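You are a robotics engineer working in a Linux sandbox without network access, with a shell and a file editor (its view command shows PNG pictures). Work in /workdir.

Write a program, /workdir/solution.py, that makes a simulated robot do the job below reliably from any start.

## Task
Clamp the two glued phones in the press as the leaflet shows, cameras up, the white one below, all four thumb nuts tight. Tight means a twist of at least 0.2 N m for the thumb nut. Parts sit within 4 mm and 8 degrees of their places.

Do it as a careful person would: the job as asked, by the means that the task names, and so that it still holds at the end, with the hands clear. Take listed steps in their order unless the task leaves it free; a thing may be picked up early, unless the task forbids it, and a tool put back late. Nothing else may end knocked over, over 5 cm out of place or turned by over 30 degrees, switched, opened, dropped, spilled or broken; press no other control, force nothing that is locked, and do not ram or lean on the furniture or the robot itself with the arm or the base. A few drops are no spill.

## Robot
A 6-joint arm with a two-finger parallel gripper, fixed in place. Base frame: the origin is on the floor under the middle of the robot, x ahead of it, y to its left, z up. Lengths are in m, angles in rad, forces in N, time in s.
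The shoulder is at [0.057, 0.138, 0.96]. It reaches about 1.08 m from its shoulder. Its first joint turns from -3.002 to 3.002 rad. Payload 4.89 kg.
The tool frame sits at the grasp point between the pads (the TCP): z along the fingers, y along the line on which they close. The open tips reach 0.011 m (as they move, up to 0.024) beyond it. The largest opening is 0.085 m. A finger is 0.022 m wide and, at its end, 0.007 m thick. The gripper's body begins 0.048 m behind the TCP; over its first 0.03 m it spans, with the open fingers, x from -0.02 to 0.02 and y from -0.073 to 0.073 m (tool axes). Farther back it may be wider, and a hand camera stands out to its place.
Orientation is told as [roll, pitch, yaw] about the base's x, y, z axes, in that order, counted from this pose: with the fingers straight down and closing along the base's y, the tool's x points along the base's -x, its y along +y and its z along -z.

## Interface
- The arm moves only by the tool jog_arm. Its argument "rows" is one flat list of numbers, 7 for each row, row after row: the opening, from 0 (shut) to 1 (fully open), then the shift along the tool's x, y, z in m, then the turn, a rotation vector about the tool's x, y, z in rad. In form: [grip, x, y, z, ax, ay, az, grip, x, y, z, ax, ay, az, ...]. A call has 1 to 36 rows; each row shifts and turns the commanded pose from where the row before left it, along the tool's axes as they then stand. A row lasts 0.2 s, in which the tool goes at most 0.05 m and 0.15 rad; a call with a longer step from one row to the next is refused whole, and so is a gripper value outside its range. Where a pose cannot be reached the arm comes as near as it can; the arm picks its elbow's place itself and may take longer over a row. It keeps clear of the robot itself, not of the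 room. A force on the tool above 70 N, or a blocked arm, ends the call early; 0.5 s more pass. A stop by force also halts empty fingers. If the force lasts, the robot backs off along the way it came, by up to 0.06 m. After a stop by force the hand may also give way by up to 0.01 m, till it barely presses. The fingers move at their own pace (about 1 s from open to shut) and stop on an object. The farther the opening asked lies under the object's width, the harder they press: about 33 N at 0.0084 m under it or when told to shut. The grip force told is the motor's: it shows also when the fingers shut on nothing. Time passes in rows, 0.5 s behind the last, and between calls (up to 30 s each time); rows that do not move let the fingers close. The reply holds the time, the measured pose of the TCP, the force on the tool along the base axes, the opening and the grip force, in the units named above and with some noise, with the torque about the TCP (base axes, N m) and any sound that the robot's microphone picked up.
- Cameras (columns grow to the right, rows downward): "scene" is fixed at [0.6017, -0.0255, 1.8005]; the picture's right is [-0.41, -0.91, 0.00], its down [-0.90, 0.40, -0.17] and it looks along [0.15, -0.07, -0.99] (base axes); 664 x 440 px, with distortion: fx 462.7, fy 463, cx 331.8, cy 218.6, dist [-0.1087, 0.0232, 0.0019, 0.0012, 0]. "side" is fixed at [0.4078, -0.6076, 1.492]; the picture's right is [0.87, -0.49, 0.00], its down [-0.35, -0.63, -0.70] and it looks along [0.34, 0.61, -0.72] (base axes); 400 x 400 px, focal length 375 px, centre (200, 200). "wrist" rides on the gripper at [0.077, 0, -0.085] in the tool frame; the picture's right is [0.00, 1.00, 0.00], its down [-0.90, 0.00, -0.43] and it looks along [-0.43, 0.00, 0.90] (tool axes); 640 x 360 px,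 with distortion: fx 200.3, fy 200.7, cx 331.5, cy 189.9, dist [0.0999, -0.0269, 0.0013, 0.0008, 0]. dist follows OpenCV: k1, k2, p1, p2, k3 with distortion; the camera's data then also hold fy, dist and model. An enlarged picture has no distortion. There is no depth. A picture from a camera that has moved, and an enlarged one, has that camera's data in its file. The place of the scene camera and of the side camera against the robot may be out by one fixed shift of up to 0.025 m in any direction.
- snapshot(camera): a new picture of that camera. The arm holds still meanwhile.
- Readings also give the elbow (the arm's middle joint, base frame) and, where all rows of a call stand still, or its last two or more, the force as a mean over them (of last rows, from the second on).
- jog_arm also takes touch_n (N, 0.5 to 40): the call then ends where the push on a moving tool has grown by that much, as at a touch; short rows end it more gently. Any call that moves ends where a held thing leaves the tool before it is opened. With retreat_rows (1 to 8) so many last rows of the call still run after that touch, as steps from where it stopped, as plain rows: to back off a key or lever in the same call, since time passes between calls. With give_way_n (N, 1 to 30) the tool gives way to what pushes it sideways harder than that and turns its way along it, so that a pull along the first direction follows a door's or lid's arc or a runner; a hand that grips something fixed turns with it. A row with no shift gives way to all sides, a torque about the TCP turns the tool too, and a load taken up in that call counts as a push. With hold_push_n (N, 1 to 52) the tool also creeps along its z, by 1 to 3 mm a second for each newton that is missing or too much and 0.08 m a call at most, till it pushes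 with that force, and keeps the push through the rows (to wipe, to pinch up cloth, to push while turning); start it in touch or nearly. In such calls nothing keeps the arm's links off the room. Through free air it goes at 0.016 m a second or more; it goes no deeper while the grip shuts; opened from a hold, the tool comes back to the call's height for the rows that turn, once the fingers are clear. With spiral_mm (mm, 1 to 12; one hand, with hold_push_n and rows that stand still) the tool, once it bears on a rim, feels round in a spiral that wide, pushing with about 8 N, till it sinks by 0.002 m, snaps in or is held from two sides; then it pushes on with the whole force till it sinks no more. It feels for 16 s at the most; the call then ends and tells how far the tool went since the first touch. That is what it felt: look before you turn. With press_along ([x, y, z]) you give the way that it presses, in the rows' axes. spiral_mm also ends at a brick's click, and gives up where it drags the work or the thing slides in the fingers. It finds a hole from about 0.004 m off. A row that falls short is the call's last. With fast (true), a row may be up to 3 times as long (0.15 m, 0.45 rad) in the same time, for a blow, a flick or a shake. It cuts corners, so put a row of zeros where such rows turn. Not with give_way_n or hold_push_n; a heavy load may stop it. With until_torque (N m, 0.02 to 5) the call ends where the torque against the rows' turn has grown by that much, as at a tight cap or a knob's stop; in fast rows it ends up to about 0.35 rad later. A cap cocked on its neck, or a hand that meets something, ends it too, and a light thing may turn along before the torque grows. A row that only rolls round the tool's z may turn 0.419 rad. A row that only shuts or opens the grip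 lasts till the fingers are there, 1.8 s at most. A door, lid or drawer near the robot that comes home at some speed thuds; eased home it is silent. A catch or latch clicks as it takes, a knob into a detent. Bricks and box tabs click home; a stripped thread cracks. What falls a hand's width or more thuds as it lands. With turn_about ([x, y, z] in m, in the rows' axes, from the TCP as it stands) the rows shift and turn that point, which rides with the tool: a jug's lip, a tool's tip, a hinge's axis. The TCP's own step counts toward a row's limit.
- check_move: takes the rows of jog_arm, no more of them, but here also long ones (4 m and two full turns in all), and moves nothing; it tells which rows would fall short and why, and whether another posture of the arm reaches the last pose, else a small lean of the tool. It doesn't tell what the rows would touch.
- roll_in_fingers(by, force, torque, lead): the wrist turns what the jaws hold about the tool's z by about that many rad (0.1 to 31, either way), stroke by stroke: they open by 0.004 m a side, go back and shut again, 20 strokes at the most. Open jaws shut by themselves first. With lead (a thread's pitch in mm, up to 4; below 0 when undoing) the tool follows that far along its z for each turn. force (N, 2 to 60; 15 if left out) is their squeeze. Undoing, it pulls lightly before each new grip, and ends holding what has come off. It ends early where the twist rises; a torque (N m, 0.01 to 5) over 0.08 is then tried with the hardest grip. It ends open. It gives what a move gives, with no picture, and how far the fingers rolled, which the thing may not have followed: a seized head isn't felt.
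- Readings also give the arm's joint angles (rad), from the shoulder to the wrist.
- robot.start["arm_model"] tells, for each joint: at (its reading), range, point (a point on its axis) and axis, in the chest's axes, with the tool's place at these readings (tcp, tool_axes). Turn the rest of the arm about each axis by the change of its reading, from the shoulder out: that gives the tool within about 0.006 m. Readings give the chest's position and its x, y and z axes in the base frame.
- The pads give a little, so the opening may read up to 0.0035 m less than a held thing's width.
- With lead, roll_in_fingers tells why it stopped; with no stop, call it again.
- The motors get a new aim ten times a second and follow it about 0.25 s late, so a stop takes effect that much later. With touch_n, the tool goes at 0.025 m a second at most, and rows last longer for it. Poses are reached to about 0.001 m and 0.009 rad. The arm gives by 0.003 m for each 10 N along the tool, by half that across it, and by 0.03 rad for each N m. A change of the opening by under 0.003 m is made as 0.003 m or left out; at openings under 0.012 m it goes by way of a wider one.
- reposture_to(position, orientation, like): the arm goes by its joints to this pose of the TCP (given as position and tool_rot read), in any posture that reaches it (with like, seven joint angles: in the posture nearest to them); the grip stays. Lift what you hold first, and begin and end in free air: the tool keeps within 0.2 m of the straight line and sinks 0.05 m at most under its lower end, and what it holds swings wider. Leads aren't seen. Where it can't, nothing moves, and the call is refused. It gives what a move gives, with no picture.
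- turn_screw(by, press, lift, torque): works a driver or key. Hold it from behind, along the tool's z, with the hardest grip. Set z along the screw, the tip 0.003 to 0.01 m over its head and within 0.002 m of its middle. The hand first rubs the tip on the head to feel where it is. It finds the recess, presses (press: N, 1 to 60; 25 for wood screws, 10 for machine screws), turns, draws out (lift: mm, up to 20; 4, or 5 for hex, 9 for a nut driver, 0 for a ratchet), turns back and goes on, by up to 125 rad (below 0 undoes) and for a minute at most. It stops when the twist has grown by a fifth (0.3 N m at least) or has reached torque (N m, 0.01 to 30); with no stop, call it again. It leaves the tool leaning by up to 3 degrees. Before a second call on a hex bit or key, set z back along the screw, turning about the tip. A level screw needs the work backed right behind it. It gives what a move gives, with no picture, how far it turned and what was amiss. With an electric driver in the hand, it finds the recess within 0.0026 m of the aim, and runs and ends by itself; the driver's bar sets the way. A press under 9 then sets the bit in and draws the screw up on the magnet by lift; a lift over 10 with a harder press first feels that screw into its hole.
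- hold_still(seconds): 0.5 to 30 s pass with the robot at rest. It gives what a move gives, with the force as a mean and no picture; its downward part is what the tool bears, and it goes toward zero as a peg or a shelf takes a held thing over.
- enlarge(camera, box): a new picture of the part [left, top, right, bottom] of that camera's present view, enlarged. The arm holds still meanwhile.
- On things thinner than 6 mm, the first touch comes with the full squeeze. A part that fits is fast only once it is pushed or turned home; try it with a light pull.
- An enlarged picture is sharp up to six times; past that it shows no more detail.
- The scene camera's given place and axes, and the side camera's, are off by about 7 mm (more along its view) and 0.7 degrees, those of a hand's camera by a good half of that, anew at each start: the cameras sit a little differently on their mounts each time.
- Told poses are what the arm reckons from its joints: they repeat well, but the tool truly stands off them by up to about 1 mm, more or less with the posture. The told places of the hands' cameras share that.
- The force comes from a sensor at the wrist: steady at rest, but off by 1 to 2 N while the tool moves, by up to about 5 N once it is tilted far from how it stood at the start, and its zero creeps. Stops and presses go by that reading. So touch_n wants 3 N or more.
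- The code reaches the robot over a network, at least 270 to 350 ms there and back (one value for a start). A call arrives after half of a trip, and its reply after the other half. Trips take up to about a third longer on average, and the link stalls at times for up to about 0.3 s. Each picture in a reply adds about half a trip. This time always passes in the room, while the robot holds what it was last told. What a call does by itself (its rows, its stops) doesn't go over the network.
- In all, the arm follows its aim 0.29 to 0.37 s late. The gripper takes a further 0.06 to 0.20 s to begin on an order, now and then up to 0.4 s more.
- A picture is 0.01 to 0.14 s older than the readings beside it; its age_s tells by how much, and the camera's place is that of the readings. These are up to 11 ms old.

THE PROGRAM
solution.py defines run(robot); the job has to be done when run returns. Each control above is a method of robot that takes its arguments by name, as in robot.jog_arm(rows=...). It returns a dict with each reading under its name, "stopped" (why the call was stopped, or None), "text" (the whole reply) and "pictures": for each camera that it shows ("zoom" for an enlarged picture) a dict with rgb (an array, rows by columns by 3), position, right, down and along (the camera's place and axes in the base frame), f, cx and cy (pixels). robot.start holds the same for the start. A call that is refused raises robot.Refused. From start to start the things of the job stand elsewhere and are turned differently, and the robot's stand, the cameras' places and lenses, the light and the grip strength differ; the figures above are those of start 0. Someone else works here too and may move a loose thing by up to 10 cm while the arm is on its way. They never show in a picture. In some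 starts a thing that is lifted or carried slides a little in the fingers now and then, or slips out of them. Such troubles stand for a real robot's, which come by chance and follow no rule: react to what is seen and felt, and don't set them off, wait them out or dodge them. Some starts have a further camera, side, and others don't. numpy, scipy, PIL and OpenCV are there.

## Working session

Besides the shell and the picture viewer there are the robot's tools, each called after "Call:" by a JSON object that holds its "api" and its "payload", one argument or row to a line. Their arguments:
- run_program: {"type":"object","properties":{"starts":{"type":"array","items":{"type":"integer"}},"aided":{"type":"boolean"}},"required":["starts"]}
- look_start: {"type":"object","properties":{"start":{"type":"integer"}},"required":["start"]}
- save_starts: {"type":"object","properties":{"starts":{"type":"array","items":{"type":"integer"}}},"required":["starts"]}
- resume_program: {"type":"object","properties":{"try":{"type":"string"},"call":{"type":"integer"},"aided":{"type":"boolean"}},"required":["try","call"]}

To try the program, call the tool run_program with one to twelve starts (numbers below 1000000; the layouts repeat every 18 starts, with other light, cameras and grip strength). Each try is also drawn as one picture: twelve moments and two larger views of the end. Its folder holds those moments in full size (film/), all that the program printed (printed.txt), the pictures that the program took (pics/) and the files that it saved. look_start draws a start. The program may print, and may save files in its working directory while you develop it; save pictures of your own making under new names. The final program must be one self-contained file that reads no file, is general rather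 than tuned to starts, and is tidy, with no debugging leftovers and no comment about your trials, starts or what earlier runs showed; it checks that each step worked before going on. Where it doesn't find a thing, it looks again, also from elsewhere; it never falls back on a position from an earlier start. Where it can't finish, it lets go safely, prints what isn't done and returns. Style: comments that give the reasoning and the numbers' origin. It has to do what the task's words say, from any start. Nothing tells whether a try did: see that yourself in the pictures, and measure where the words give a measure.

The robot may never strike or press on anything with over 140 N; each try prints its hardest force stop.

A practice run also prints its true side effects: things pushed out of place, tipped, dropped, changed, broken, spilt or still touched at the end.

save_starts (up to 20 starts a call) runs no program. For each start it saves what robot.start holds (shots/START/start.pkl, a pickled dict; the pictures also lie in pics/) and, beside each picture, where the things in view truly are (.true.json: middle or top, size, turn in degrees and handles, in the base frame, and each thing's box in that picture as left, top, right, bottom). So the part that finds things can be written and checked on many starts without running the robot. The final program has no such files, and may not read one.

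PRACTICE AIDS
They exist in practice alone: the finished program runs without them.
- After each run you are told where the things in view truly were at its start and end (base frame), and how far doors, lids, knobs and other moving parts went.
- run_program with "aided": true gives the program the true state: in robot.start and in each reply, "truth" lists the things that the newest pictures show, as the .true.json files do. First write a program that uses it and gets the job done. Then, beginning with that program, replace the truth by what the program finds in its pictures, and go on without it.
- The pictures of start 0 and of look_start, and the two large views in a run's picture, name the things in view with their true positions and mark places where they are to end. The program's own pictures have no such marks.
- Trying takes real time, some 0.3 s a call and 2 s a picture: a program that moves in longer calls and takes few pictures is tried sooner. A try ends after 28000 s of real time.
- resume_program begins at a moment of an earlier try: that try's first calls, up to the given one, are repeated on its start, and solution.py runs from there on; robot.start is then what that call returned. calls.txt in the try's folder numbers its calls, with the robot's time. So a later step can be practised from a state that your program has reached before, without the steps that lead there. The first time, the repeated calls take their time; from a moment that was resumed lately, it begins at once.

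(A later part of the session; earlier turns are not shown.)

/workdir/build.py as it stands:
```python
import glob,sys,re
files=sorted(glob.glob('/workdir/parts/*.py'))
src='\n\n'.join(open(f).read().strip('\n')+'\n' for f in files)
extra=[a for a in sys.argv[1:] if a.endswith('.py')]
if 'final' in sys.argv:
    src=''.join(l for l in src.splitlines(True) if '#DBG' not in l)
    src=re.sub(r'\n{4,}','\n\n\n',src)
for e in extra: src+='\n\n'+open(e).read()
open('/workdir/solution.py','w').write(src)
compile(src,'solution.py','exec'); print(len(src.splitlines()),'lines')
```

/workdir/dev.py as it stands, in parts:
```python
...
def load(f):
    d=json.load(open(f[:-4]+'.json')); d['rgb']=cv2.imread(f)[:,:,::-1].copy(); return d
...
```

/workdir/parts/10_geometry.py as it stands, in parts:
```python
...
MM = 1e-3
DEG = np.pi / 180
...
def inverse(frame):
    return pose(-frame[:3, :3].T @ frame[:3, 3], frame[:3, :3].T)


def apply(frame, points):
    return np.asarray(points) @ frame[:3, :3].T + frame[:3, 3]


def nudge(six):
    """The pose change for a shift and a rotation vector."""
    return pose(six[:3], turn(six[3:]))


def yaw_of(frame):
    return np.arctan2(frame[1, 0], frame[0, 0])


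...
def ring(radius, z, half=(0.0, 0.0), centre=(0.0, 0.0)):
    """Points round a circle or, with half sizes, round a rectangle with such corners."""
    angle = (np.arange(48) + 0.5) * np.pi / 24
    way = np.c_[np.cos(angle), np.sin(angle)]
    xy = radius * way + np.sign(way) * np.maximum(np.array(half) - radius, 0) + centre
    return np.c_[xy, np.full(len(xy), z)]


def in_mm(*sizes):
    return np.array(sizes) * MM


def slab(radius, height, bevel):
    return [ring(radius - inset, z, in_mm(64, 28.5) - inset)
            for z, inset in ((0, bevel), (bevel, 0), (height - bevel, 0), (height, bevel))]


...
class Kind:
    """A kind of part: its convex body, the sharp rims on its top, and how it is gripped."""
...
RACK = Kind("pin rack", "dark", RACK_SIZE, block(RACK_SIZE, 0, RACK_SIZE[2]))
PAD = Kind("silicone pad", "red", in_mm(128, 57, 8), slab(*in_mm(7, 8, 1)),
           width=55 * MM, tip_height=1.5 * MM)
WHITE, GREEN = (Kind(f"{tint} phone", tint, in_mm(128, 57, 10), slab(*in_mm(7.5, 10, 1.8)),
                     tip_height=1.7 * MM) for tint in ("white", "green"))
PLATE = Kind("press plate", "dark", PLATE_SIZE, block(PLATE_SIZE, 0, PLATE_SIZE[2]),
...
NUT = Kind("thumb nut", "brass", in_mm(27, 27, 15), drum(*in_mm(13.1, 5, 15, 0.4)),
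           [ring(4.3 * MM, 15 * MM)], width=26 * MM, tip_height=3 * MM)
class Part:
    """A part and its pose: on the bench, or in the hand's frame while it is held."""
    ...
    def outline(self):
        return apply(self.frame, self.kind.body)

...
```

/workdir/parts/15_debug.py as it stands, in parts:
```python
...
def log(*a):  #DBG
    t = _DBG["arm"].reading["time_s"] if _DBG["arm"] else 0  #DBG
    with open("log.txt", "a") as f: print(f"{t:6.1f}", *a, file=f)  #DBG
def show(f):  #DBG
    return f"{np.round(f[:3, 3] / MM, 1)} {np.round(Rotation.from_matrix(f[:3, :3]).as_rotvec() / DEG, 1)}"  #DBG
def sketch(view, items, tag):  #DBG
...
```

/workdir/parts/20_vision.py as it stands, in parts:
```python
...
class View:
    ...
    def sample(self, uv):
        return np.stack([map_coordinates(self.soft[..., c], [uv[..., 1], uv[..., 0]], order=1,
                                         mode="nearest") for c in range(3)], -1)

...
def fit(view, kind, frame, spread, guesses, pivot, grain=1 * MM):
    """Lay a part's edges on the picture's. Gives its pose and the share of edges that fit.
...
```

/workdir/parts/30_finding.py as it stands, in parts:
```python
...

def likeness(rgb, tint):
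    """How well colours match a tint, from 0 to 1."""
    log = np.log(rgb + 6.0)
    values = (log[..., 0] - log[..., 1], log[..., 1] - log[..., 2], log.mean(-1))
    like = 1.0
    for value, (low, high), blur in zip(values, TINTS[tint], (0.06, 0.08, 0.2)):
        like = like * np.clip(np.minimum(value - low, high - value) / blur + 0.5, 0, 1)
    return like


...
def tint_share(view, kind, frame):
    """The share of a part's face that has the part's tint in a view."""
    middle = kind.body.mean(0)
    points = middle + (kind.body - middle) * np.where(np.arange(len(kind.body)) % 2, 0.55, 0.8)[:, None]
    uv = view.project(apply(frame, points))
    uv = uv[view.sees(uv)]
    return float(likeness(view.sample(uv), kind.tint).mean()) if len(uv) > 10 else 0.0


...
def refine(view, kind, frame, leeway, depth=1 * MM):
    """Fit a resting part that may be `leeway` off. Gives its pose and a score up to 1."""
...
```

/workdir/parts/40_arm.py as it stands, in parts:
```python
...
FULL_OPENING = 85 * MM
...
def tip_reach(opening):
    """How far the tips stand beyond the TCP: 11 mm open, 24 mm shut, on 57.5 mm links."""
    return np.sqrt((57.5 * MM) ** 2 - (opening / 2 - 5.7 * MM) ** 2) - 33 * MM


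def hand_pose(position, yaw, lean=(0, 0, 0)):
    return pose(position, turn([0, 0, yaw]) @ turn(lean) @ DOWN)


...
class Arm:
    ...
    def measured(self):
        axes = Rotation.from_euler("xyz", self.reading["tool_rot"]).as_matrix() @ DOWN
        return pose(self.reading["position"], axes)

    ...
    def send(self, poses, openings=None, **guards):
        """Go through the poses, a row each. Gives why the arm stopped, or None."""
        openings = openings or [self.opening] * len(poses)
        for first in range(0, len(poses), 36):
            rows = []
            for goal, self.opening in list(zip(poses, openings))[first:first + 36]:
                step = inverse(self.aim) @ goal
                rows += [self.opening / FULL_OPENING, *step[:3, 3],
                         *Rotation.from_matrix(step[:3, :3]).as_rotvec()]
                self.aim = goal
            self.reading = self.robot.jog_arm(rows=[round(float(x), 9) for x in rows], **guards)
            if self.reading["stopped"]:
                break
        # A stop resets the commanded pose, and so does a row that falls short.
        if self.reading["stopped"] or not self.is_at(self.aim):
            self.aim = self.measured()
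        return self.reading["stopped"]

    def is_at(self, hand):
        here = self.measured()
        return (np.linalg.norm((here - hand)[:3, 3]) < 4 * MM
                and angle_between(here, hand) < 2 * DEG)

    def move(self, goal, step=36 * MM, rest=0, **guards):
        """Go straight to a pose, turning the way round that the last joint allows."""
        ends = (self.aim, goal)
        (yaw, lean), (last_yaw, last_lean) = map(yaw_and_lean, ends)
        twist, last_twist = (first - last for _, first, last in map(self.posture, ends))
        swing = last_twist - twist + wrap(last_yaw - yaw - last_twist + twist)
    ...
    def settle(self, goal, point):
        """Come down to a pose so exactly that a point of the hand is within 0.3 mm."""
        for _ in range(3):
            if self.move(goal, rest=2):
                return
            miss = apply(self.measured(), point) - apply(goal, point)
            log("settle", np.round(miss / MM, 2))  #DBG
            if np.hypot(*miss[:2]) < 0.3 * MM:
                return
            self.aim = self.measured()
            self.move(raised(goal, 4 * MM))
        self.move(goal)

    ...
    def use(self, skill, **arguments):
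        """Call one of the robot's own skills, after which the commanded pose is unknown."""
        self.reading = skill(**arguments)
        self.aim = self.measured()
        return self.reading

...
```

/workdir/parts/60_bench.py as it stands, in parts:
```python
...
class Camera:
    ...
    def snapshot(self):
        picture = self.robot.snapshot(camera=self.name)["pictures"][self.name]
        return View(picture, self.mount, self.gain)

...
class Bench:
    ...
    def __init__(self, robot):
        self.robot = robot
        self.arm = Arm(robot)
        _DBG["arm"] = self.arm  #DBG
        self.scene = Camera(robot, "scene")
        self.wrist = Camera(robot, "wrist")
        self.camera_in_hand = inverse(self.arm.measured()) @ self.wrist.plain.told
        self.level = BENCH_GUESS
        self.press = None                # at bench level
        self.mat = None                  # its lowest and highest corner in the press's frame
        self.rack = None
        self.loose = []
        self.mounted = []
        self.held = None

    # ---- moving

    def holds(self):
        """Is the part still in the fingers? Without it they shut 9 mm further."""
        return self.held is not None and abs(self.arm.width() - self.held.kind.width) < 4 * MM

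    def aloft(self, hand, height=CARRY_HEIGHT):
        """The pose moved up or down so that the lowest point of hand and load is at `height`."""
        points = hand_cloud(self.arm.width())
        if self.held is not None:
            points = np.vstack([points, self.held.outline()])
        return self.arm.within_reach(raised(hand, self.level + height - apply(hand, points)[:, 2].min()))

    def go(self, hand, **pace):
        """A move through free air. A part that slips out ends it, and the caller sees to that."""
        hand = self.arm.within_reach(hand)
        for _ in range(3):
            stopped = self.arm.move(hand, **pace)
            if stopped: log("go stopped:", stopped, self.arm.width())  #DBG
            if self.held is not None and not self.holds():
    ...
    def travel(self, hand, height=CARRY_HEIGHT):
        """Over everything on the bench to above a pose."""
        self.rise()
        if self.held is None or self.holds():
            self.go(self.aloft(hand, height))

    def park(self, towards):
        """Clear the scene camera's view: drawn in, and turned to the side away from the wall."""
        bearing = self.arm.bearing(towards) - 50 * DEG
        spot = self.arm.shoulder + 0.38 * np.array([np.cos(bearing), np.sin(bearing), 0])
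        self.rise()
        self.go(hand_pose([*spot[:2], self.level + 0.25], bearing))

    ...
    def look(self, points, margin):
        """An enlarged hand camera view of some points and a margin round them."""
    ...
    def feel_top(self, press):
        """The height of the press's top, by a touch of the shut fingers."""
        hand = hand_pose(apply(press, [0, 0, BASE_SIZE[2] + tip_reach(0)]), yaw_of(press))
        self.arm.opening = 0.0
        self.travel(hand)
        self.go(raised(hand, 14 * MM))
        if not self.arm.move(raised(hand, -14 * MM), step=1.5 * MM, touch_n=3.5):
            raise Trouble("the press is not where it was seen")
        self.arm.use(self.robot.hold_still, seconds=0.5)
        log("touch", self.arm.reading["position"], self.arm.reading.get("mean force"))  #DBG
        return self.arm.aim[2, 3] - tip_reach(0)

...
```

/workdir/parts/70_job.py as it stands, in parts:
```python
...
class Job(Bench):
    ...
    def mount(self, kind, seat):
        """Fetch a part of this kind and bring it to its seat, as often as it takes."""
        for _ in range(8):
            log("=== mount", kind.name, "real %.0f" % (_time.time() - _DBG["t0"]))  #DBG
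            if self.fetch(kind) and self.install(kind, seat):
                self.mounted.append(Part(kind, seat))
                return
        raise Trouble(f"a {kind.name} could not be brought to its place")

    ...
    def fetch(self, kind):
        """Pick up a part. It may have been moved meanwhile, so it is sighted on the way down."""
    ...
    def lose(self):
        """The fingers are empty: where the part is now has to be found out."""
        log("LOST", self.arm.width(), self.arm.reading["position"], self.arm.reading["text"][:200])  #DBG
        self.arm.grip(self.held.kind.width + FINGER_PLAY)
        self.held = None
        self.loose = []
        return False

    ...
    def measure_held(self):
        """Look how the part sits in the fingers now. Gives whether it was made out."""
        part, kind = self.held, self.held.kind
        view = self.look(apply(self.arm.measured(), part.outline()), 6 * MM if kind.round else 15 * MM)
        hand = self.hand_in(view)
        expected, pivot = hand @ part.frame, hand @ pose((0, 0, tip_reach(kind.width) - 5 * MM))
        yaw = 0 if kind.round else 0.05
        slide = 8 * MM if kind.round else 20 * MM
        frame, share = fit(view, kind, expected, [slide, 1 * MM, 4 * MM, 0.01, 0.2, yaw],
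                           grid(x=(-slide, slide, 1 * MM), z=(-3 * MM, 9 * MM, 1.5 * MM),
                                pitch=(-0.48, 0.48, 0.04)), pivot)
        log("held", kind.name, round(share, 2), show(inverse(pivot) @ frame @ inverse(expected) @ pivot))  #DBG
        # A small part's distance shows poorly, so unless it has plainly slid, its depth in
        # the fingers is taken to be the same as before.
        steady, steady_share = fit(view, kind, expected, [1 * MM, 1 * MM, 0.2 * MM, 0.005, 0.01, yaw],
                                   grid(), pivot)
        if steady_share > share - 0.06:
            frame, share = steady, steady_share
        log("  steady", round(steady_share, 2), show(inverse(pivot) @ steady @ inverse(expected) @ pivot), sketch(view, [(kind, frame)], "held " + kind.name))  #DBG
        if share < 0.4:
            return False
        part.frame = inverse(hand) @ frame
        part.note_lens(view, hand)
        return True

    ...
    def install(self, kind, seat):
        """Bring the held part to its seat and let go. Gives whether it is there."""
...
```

View /tmp/m.png

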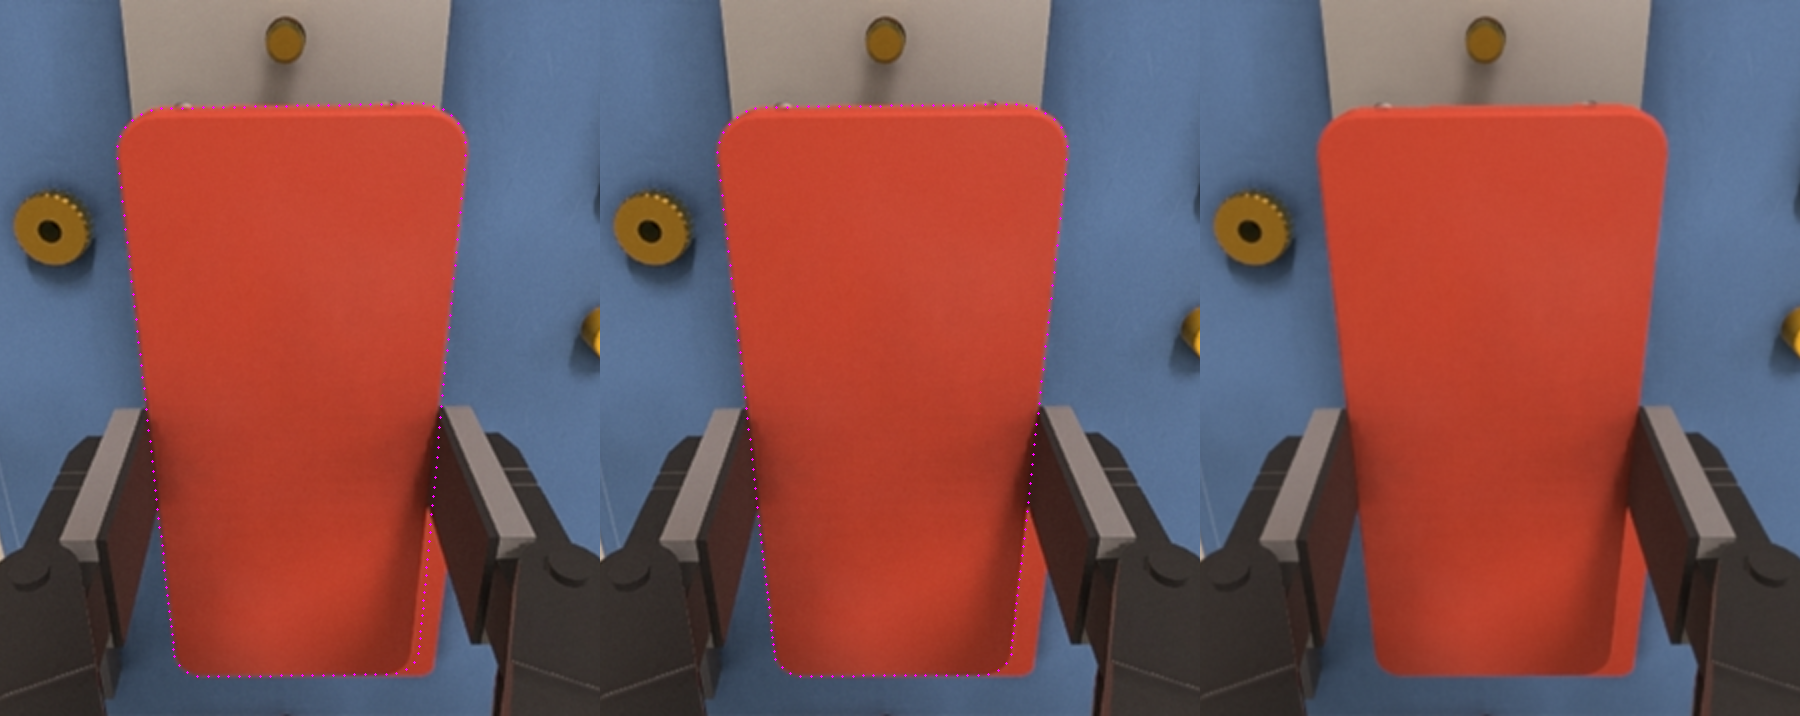

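```bash
cd /workdir && python3 - <<'EOF'
import re
def sub(f,a,b,n=1):
    s=open(f).read(); assert s.count(a)>=1,(f,a); open(f,'w').write(s.replace(a,b,n))
# squeezed pad
sub('parts/10_geometry.py','''def slab(radius, height, bevel):
    return [ring(radius - inset, z, in_mm(64, 28.5) - inset)
''','''def slab(width, height, radius, bevel):
    return [ring(radius - inset, z, np.array([128 * MM, width]) / 2 - inset)
''')
sub('parts/10_geometry.py','''PAD = Kind("silicone pad", "red", in_mm(128, 57, 8), slab(*in_mm(7, 8, 1)),
           width=55 * MM, tip_height=1.5 * MM)
WHITE, GREEN = (Kind(f"{tint} phone", tint, in_mm(128, 57, 10), slab(*in_mm(7.5, 10, 1.8)),
''','''PAD = Kind("silicone pad", "red", in_mm(128, 57, 8), slab(*in_mm(57, 8, 7, 1)),
           width=55 * MM, tip_height=1.5 * MM)
SQUEEZED_PAD = Kind(PAD.name, "red", PAD.size, slab(*in_mm(54.8, 8, 7, 1)))
WHITE, GREEN = (Kind(f"{tint} phone", tint, in_mm(128, 57, 10), slab(*in_mm(57, 10, 7.5, 1.8)),
''')
sub('parts/70_job.py','''        part, kind = self.held, self.held.kind
        view = self.look(apply(self.arm.measured(), part.outline()), 6 * MM if kind.round else 15 * MM)
''','''        part, kind = self.held, self.held.kind
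        shape = SQUEEZED_PAD if kind is PAD else kind
        view = self.look(apply(self.arm.measured(), part.outline()), 6 * MM if kind.round else 15 * MM)
''')
sub('parts/70_job.py','fit(view, kind, expected, [slide','fit(view, shape, expected, [slide')
sub('parts/70_job.py','fit(view, kind, expected, [1 * MM','fit(view, shape, expected, [1 * MM')
sub('parts/70_job.py','sketch(view, [(kind, frame)], "held "','sketch(view, [(shape, frame)], "held "')
# lenient tint when confirming
sub('parts/30_finding.py','''def likeness(rgb, tint):
    """How well colours match a tint, from 0 to 1."""''','''def likeness(rgb, tint, slack=0.0):
    """How well colours match a tint, from 0 to 1; `slack` widens its ranges."""''')
sub('parts/30_finding.py','/ blur + 0.5, 0, 1)','/ blur + 0.5 + slack, 0, 1)')
sub('parts/30_finding.py','likeness(view.sample(uv), kind.tint).mean()','likeness(view.sample(uv), kind.tint, 0.7).mean()')
# following the commanded pose
sub('parts/40_arm.py','''            if self.reading["stopped"]:
                break
        # A stop resets the commanded pose, and so does a row that falls short.
        if self.reading["stopped"] or not self.is_at(self.aim):
            self.aim = self.measured()
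        return self.reading["stopped"]
''','''            if self.reading["stopped"]:
                break
        self.follow()
        return self.reading["stopped"]

    def follow(self):
        """Keep the commanded pose in step with the readings.

        A stop resets it, and so does a row that falls short: such a gap is taken over whole.
        Gaps under 1 mm and 1 degree are mostly friction in the joints and are averaged out.
        """
        gap = inverse(self.aim) @ self.measured()
        gap = np.r_[gap[:3, 3], Rotation.from_matrix(gap[:3, :3]).as_rotvec()]
        with open("gaps.txt", "a") as f: print("%.1f" % self.reading["time_s"], np.round(gap[:3] / MM, 2), np.round(gap[3:] * 1000, 1), bool(self.reading["stopped"]), self.reading["contact_force"], file=f)  #DBG
        plain = np.abs(gap) > np.repeat([1 * MM, 1 * DEG], 3)
        self.aim = self.aim @ nudge(gap * np.where(plain, 1.0, 0.3))
''')
sub('parts/40_arm.py','''            if np.hypot(*miss[:2]) < 0.3 * MM:
                return
            self.aim = self.measured()
''','''            if np.hypot(*miss[:2]) < 0.45 * MM:
                return
''')
sub('parts/40_arm.py','is within 0.3 mm','is within 0.45 mm')
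sub('parts/40_arm.py','''        self.reading = skill(**arguments)
        self.aim = self.measured()
''','''        self.reading = skill(**arguments)
        self.follow()
''')
sub('parts/60_bench.py','return self.arm.aim[2, 3] - tip_reach(0)','return self.arm.measured()[2, 3] - tip_reach(0)')
sub('parts/70_job.py','''            if self.fetch(kind) and self.install(kind, seat):
                self.mounted.append(Part(kind, seat))
                return
''','''            self.dropped = False
            if (self.fetch(kind) and self.install(kind, seat)
                    or self.dropped and self.is_seated(kind, seat)):
                self.mounted.append(Part(kind, seat))
                return
''')
sub('parts/70_job.py','''        self.held = None
        self.loose = []
        return False

''','''        self.held = None
        self.loose = []
        self.dropped = True
        return False

    def is_seated(self, kind, seat):
        """Has a part that slipped out fallen into its place?"""
        self.arm.opening = FULL_OPENING
        seated = False
        for yaw in (90, 180, 0):
            self.travel(hand_pose(seat[:3, 3], yaw_of(self.press) + yaw * DEG))
            view = self.look(apply(seat, kind.body), 25 * MM)
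            frame, score = refine(view, kind, seat, 3 * MM, 5 * MM)
            log("seated?", round(score, 2), show(inverse(seat) @ frame), sketch(view, [(kind, frame)], "seated " + kind.name))  #DBG
            sketch(self.wrist.snapshot(), [], "wide")  #DBG
            seated |= score > 0.5 and np.linalg.norm((frame - seat)[:3, 3]) < 3 * MM
        self.park(self.press[:3, 3])  #DBG
        log("truth", [(t.get("name"), t.get("middle"), t.get("size"), t.get("turn")) for t in self.robot.snapshot(camera="scene").get("truth", []) if kind.name.split()[-1] in str(t.get("name"))])  #DBG
        return seated and kind is not NUT

''')
sub('parts/70_job.py','''log("LOST", self.arm.width(), self.arm.reading["position"], self.arm.reading["text"][:200])''','''log("LOST", self.held.kind.name, self.arm.width(), show(inverse(self.press) @ self.arm.measured()), self.arm.reading["stopped"])''')
EOF
python3 build.py; python3 -c "
import json,glob
print(json.load(open(glob.glob('/workdir/shots/0/pics/*scene*.true.json')[0]))[:2] if isinstance(json.load(open(glob.glob('/workdir/shots/0/pics/*scene*.true.json')[0])),list) else list(json.load(open(glob.glob('/workdir/shots/0/pics/*scene*.true.json')[0])).items())[:2])" | cut -c1-900
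```

```text
1414 lines
[('time_s', 0.0), ('things', [{'name': 'silicone pad', 'centre': [0.687, 0.254, 0.734], 'size': [0.128, 0.057, 0.008], 'yaw': 86.0, 'tilt': 0, 'foot_top_z': [0.73, 0.738], 'box': [180, 286, 239, 328]}, {'name': 'glued phone', 'centre': [0.688, -0.105, 0.735], 'size': [0.128, 0.057, 0.01], 'yaw': 82.0, 'tilt': 0, 'foot_top_z': [0.73, 0.74], 'box': [323, 224, 382, 261]}, {'name': 'silicone pad', 'centre': [0.792, 0.148, 0.734], 'size': [0.128, 0.057, 0.008], 'yaw': -90.0, 'tilt': 0, 'foot_top_z': [0.73, 0.738], 'box': [205, 224, 264, 267]}, {'name': 'glued phone', 'centre': [0.746, -0.265, 0.735], 'size': [0.128, 0.057, 0.01], 'yaw': -107.0, 'tilt': 0, 'foot_top_z': [0.73, 0.74], 'box': [375, 177, 433, 207]}, {'name': 'silicone pad', 'centre': [0.893, 0.294, 0.734], 'size': [0.128, 0.057, 0.008], 'yaw': 10.0, 'tilt': 0, 'foot_top_z': [0.73, 0.738], 'box': [139, 204, 185, 260]}, {'name': 'p
```

```bash
cd /workdir && sed -i 's/t.get("middle"), t.get("size"), t.get("turn"))/t.get("centre"), t.get("yaw"), t.get("tilt"))/' parts/70_job.py && python3 build.py
```

```text
1414 lines
```

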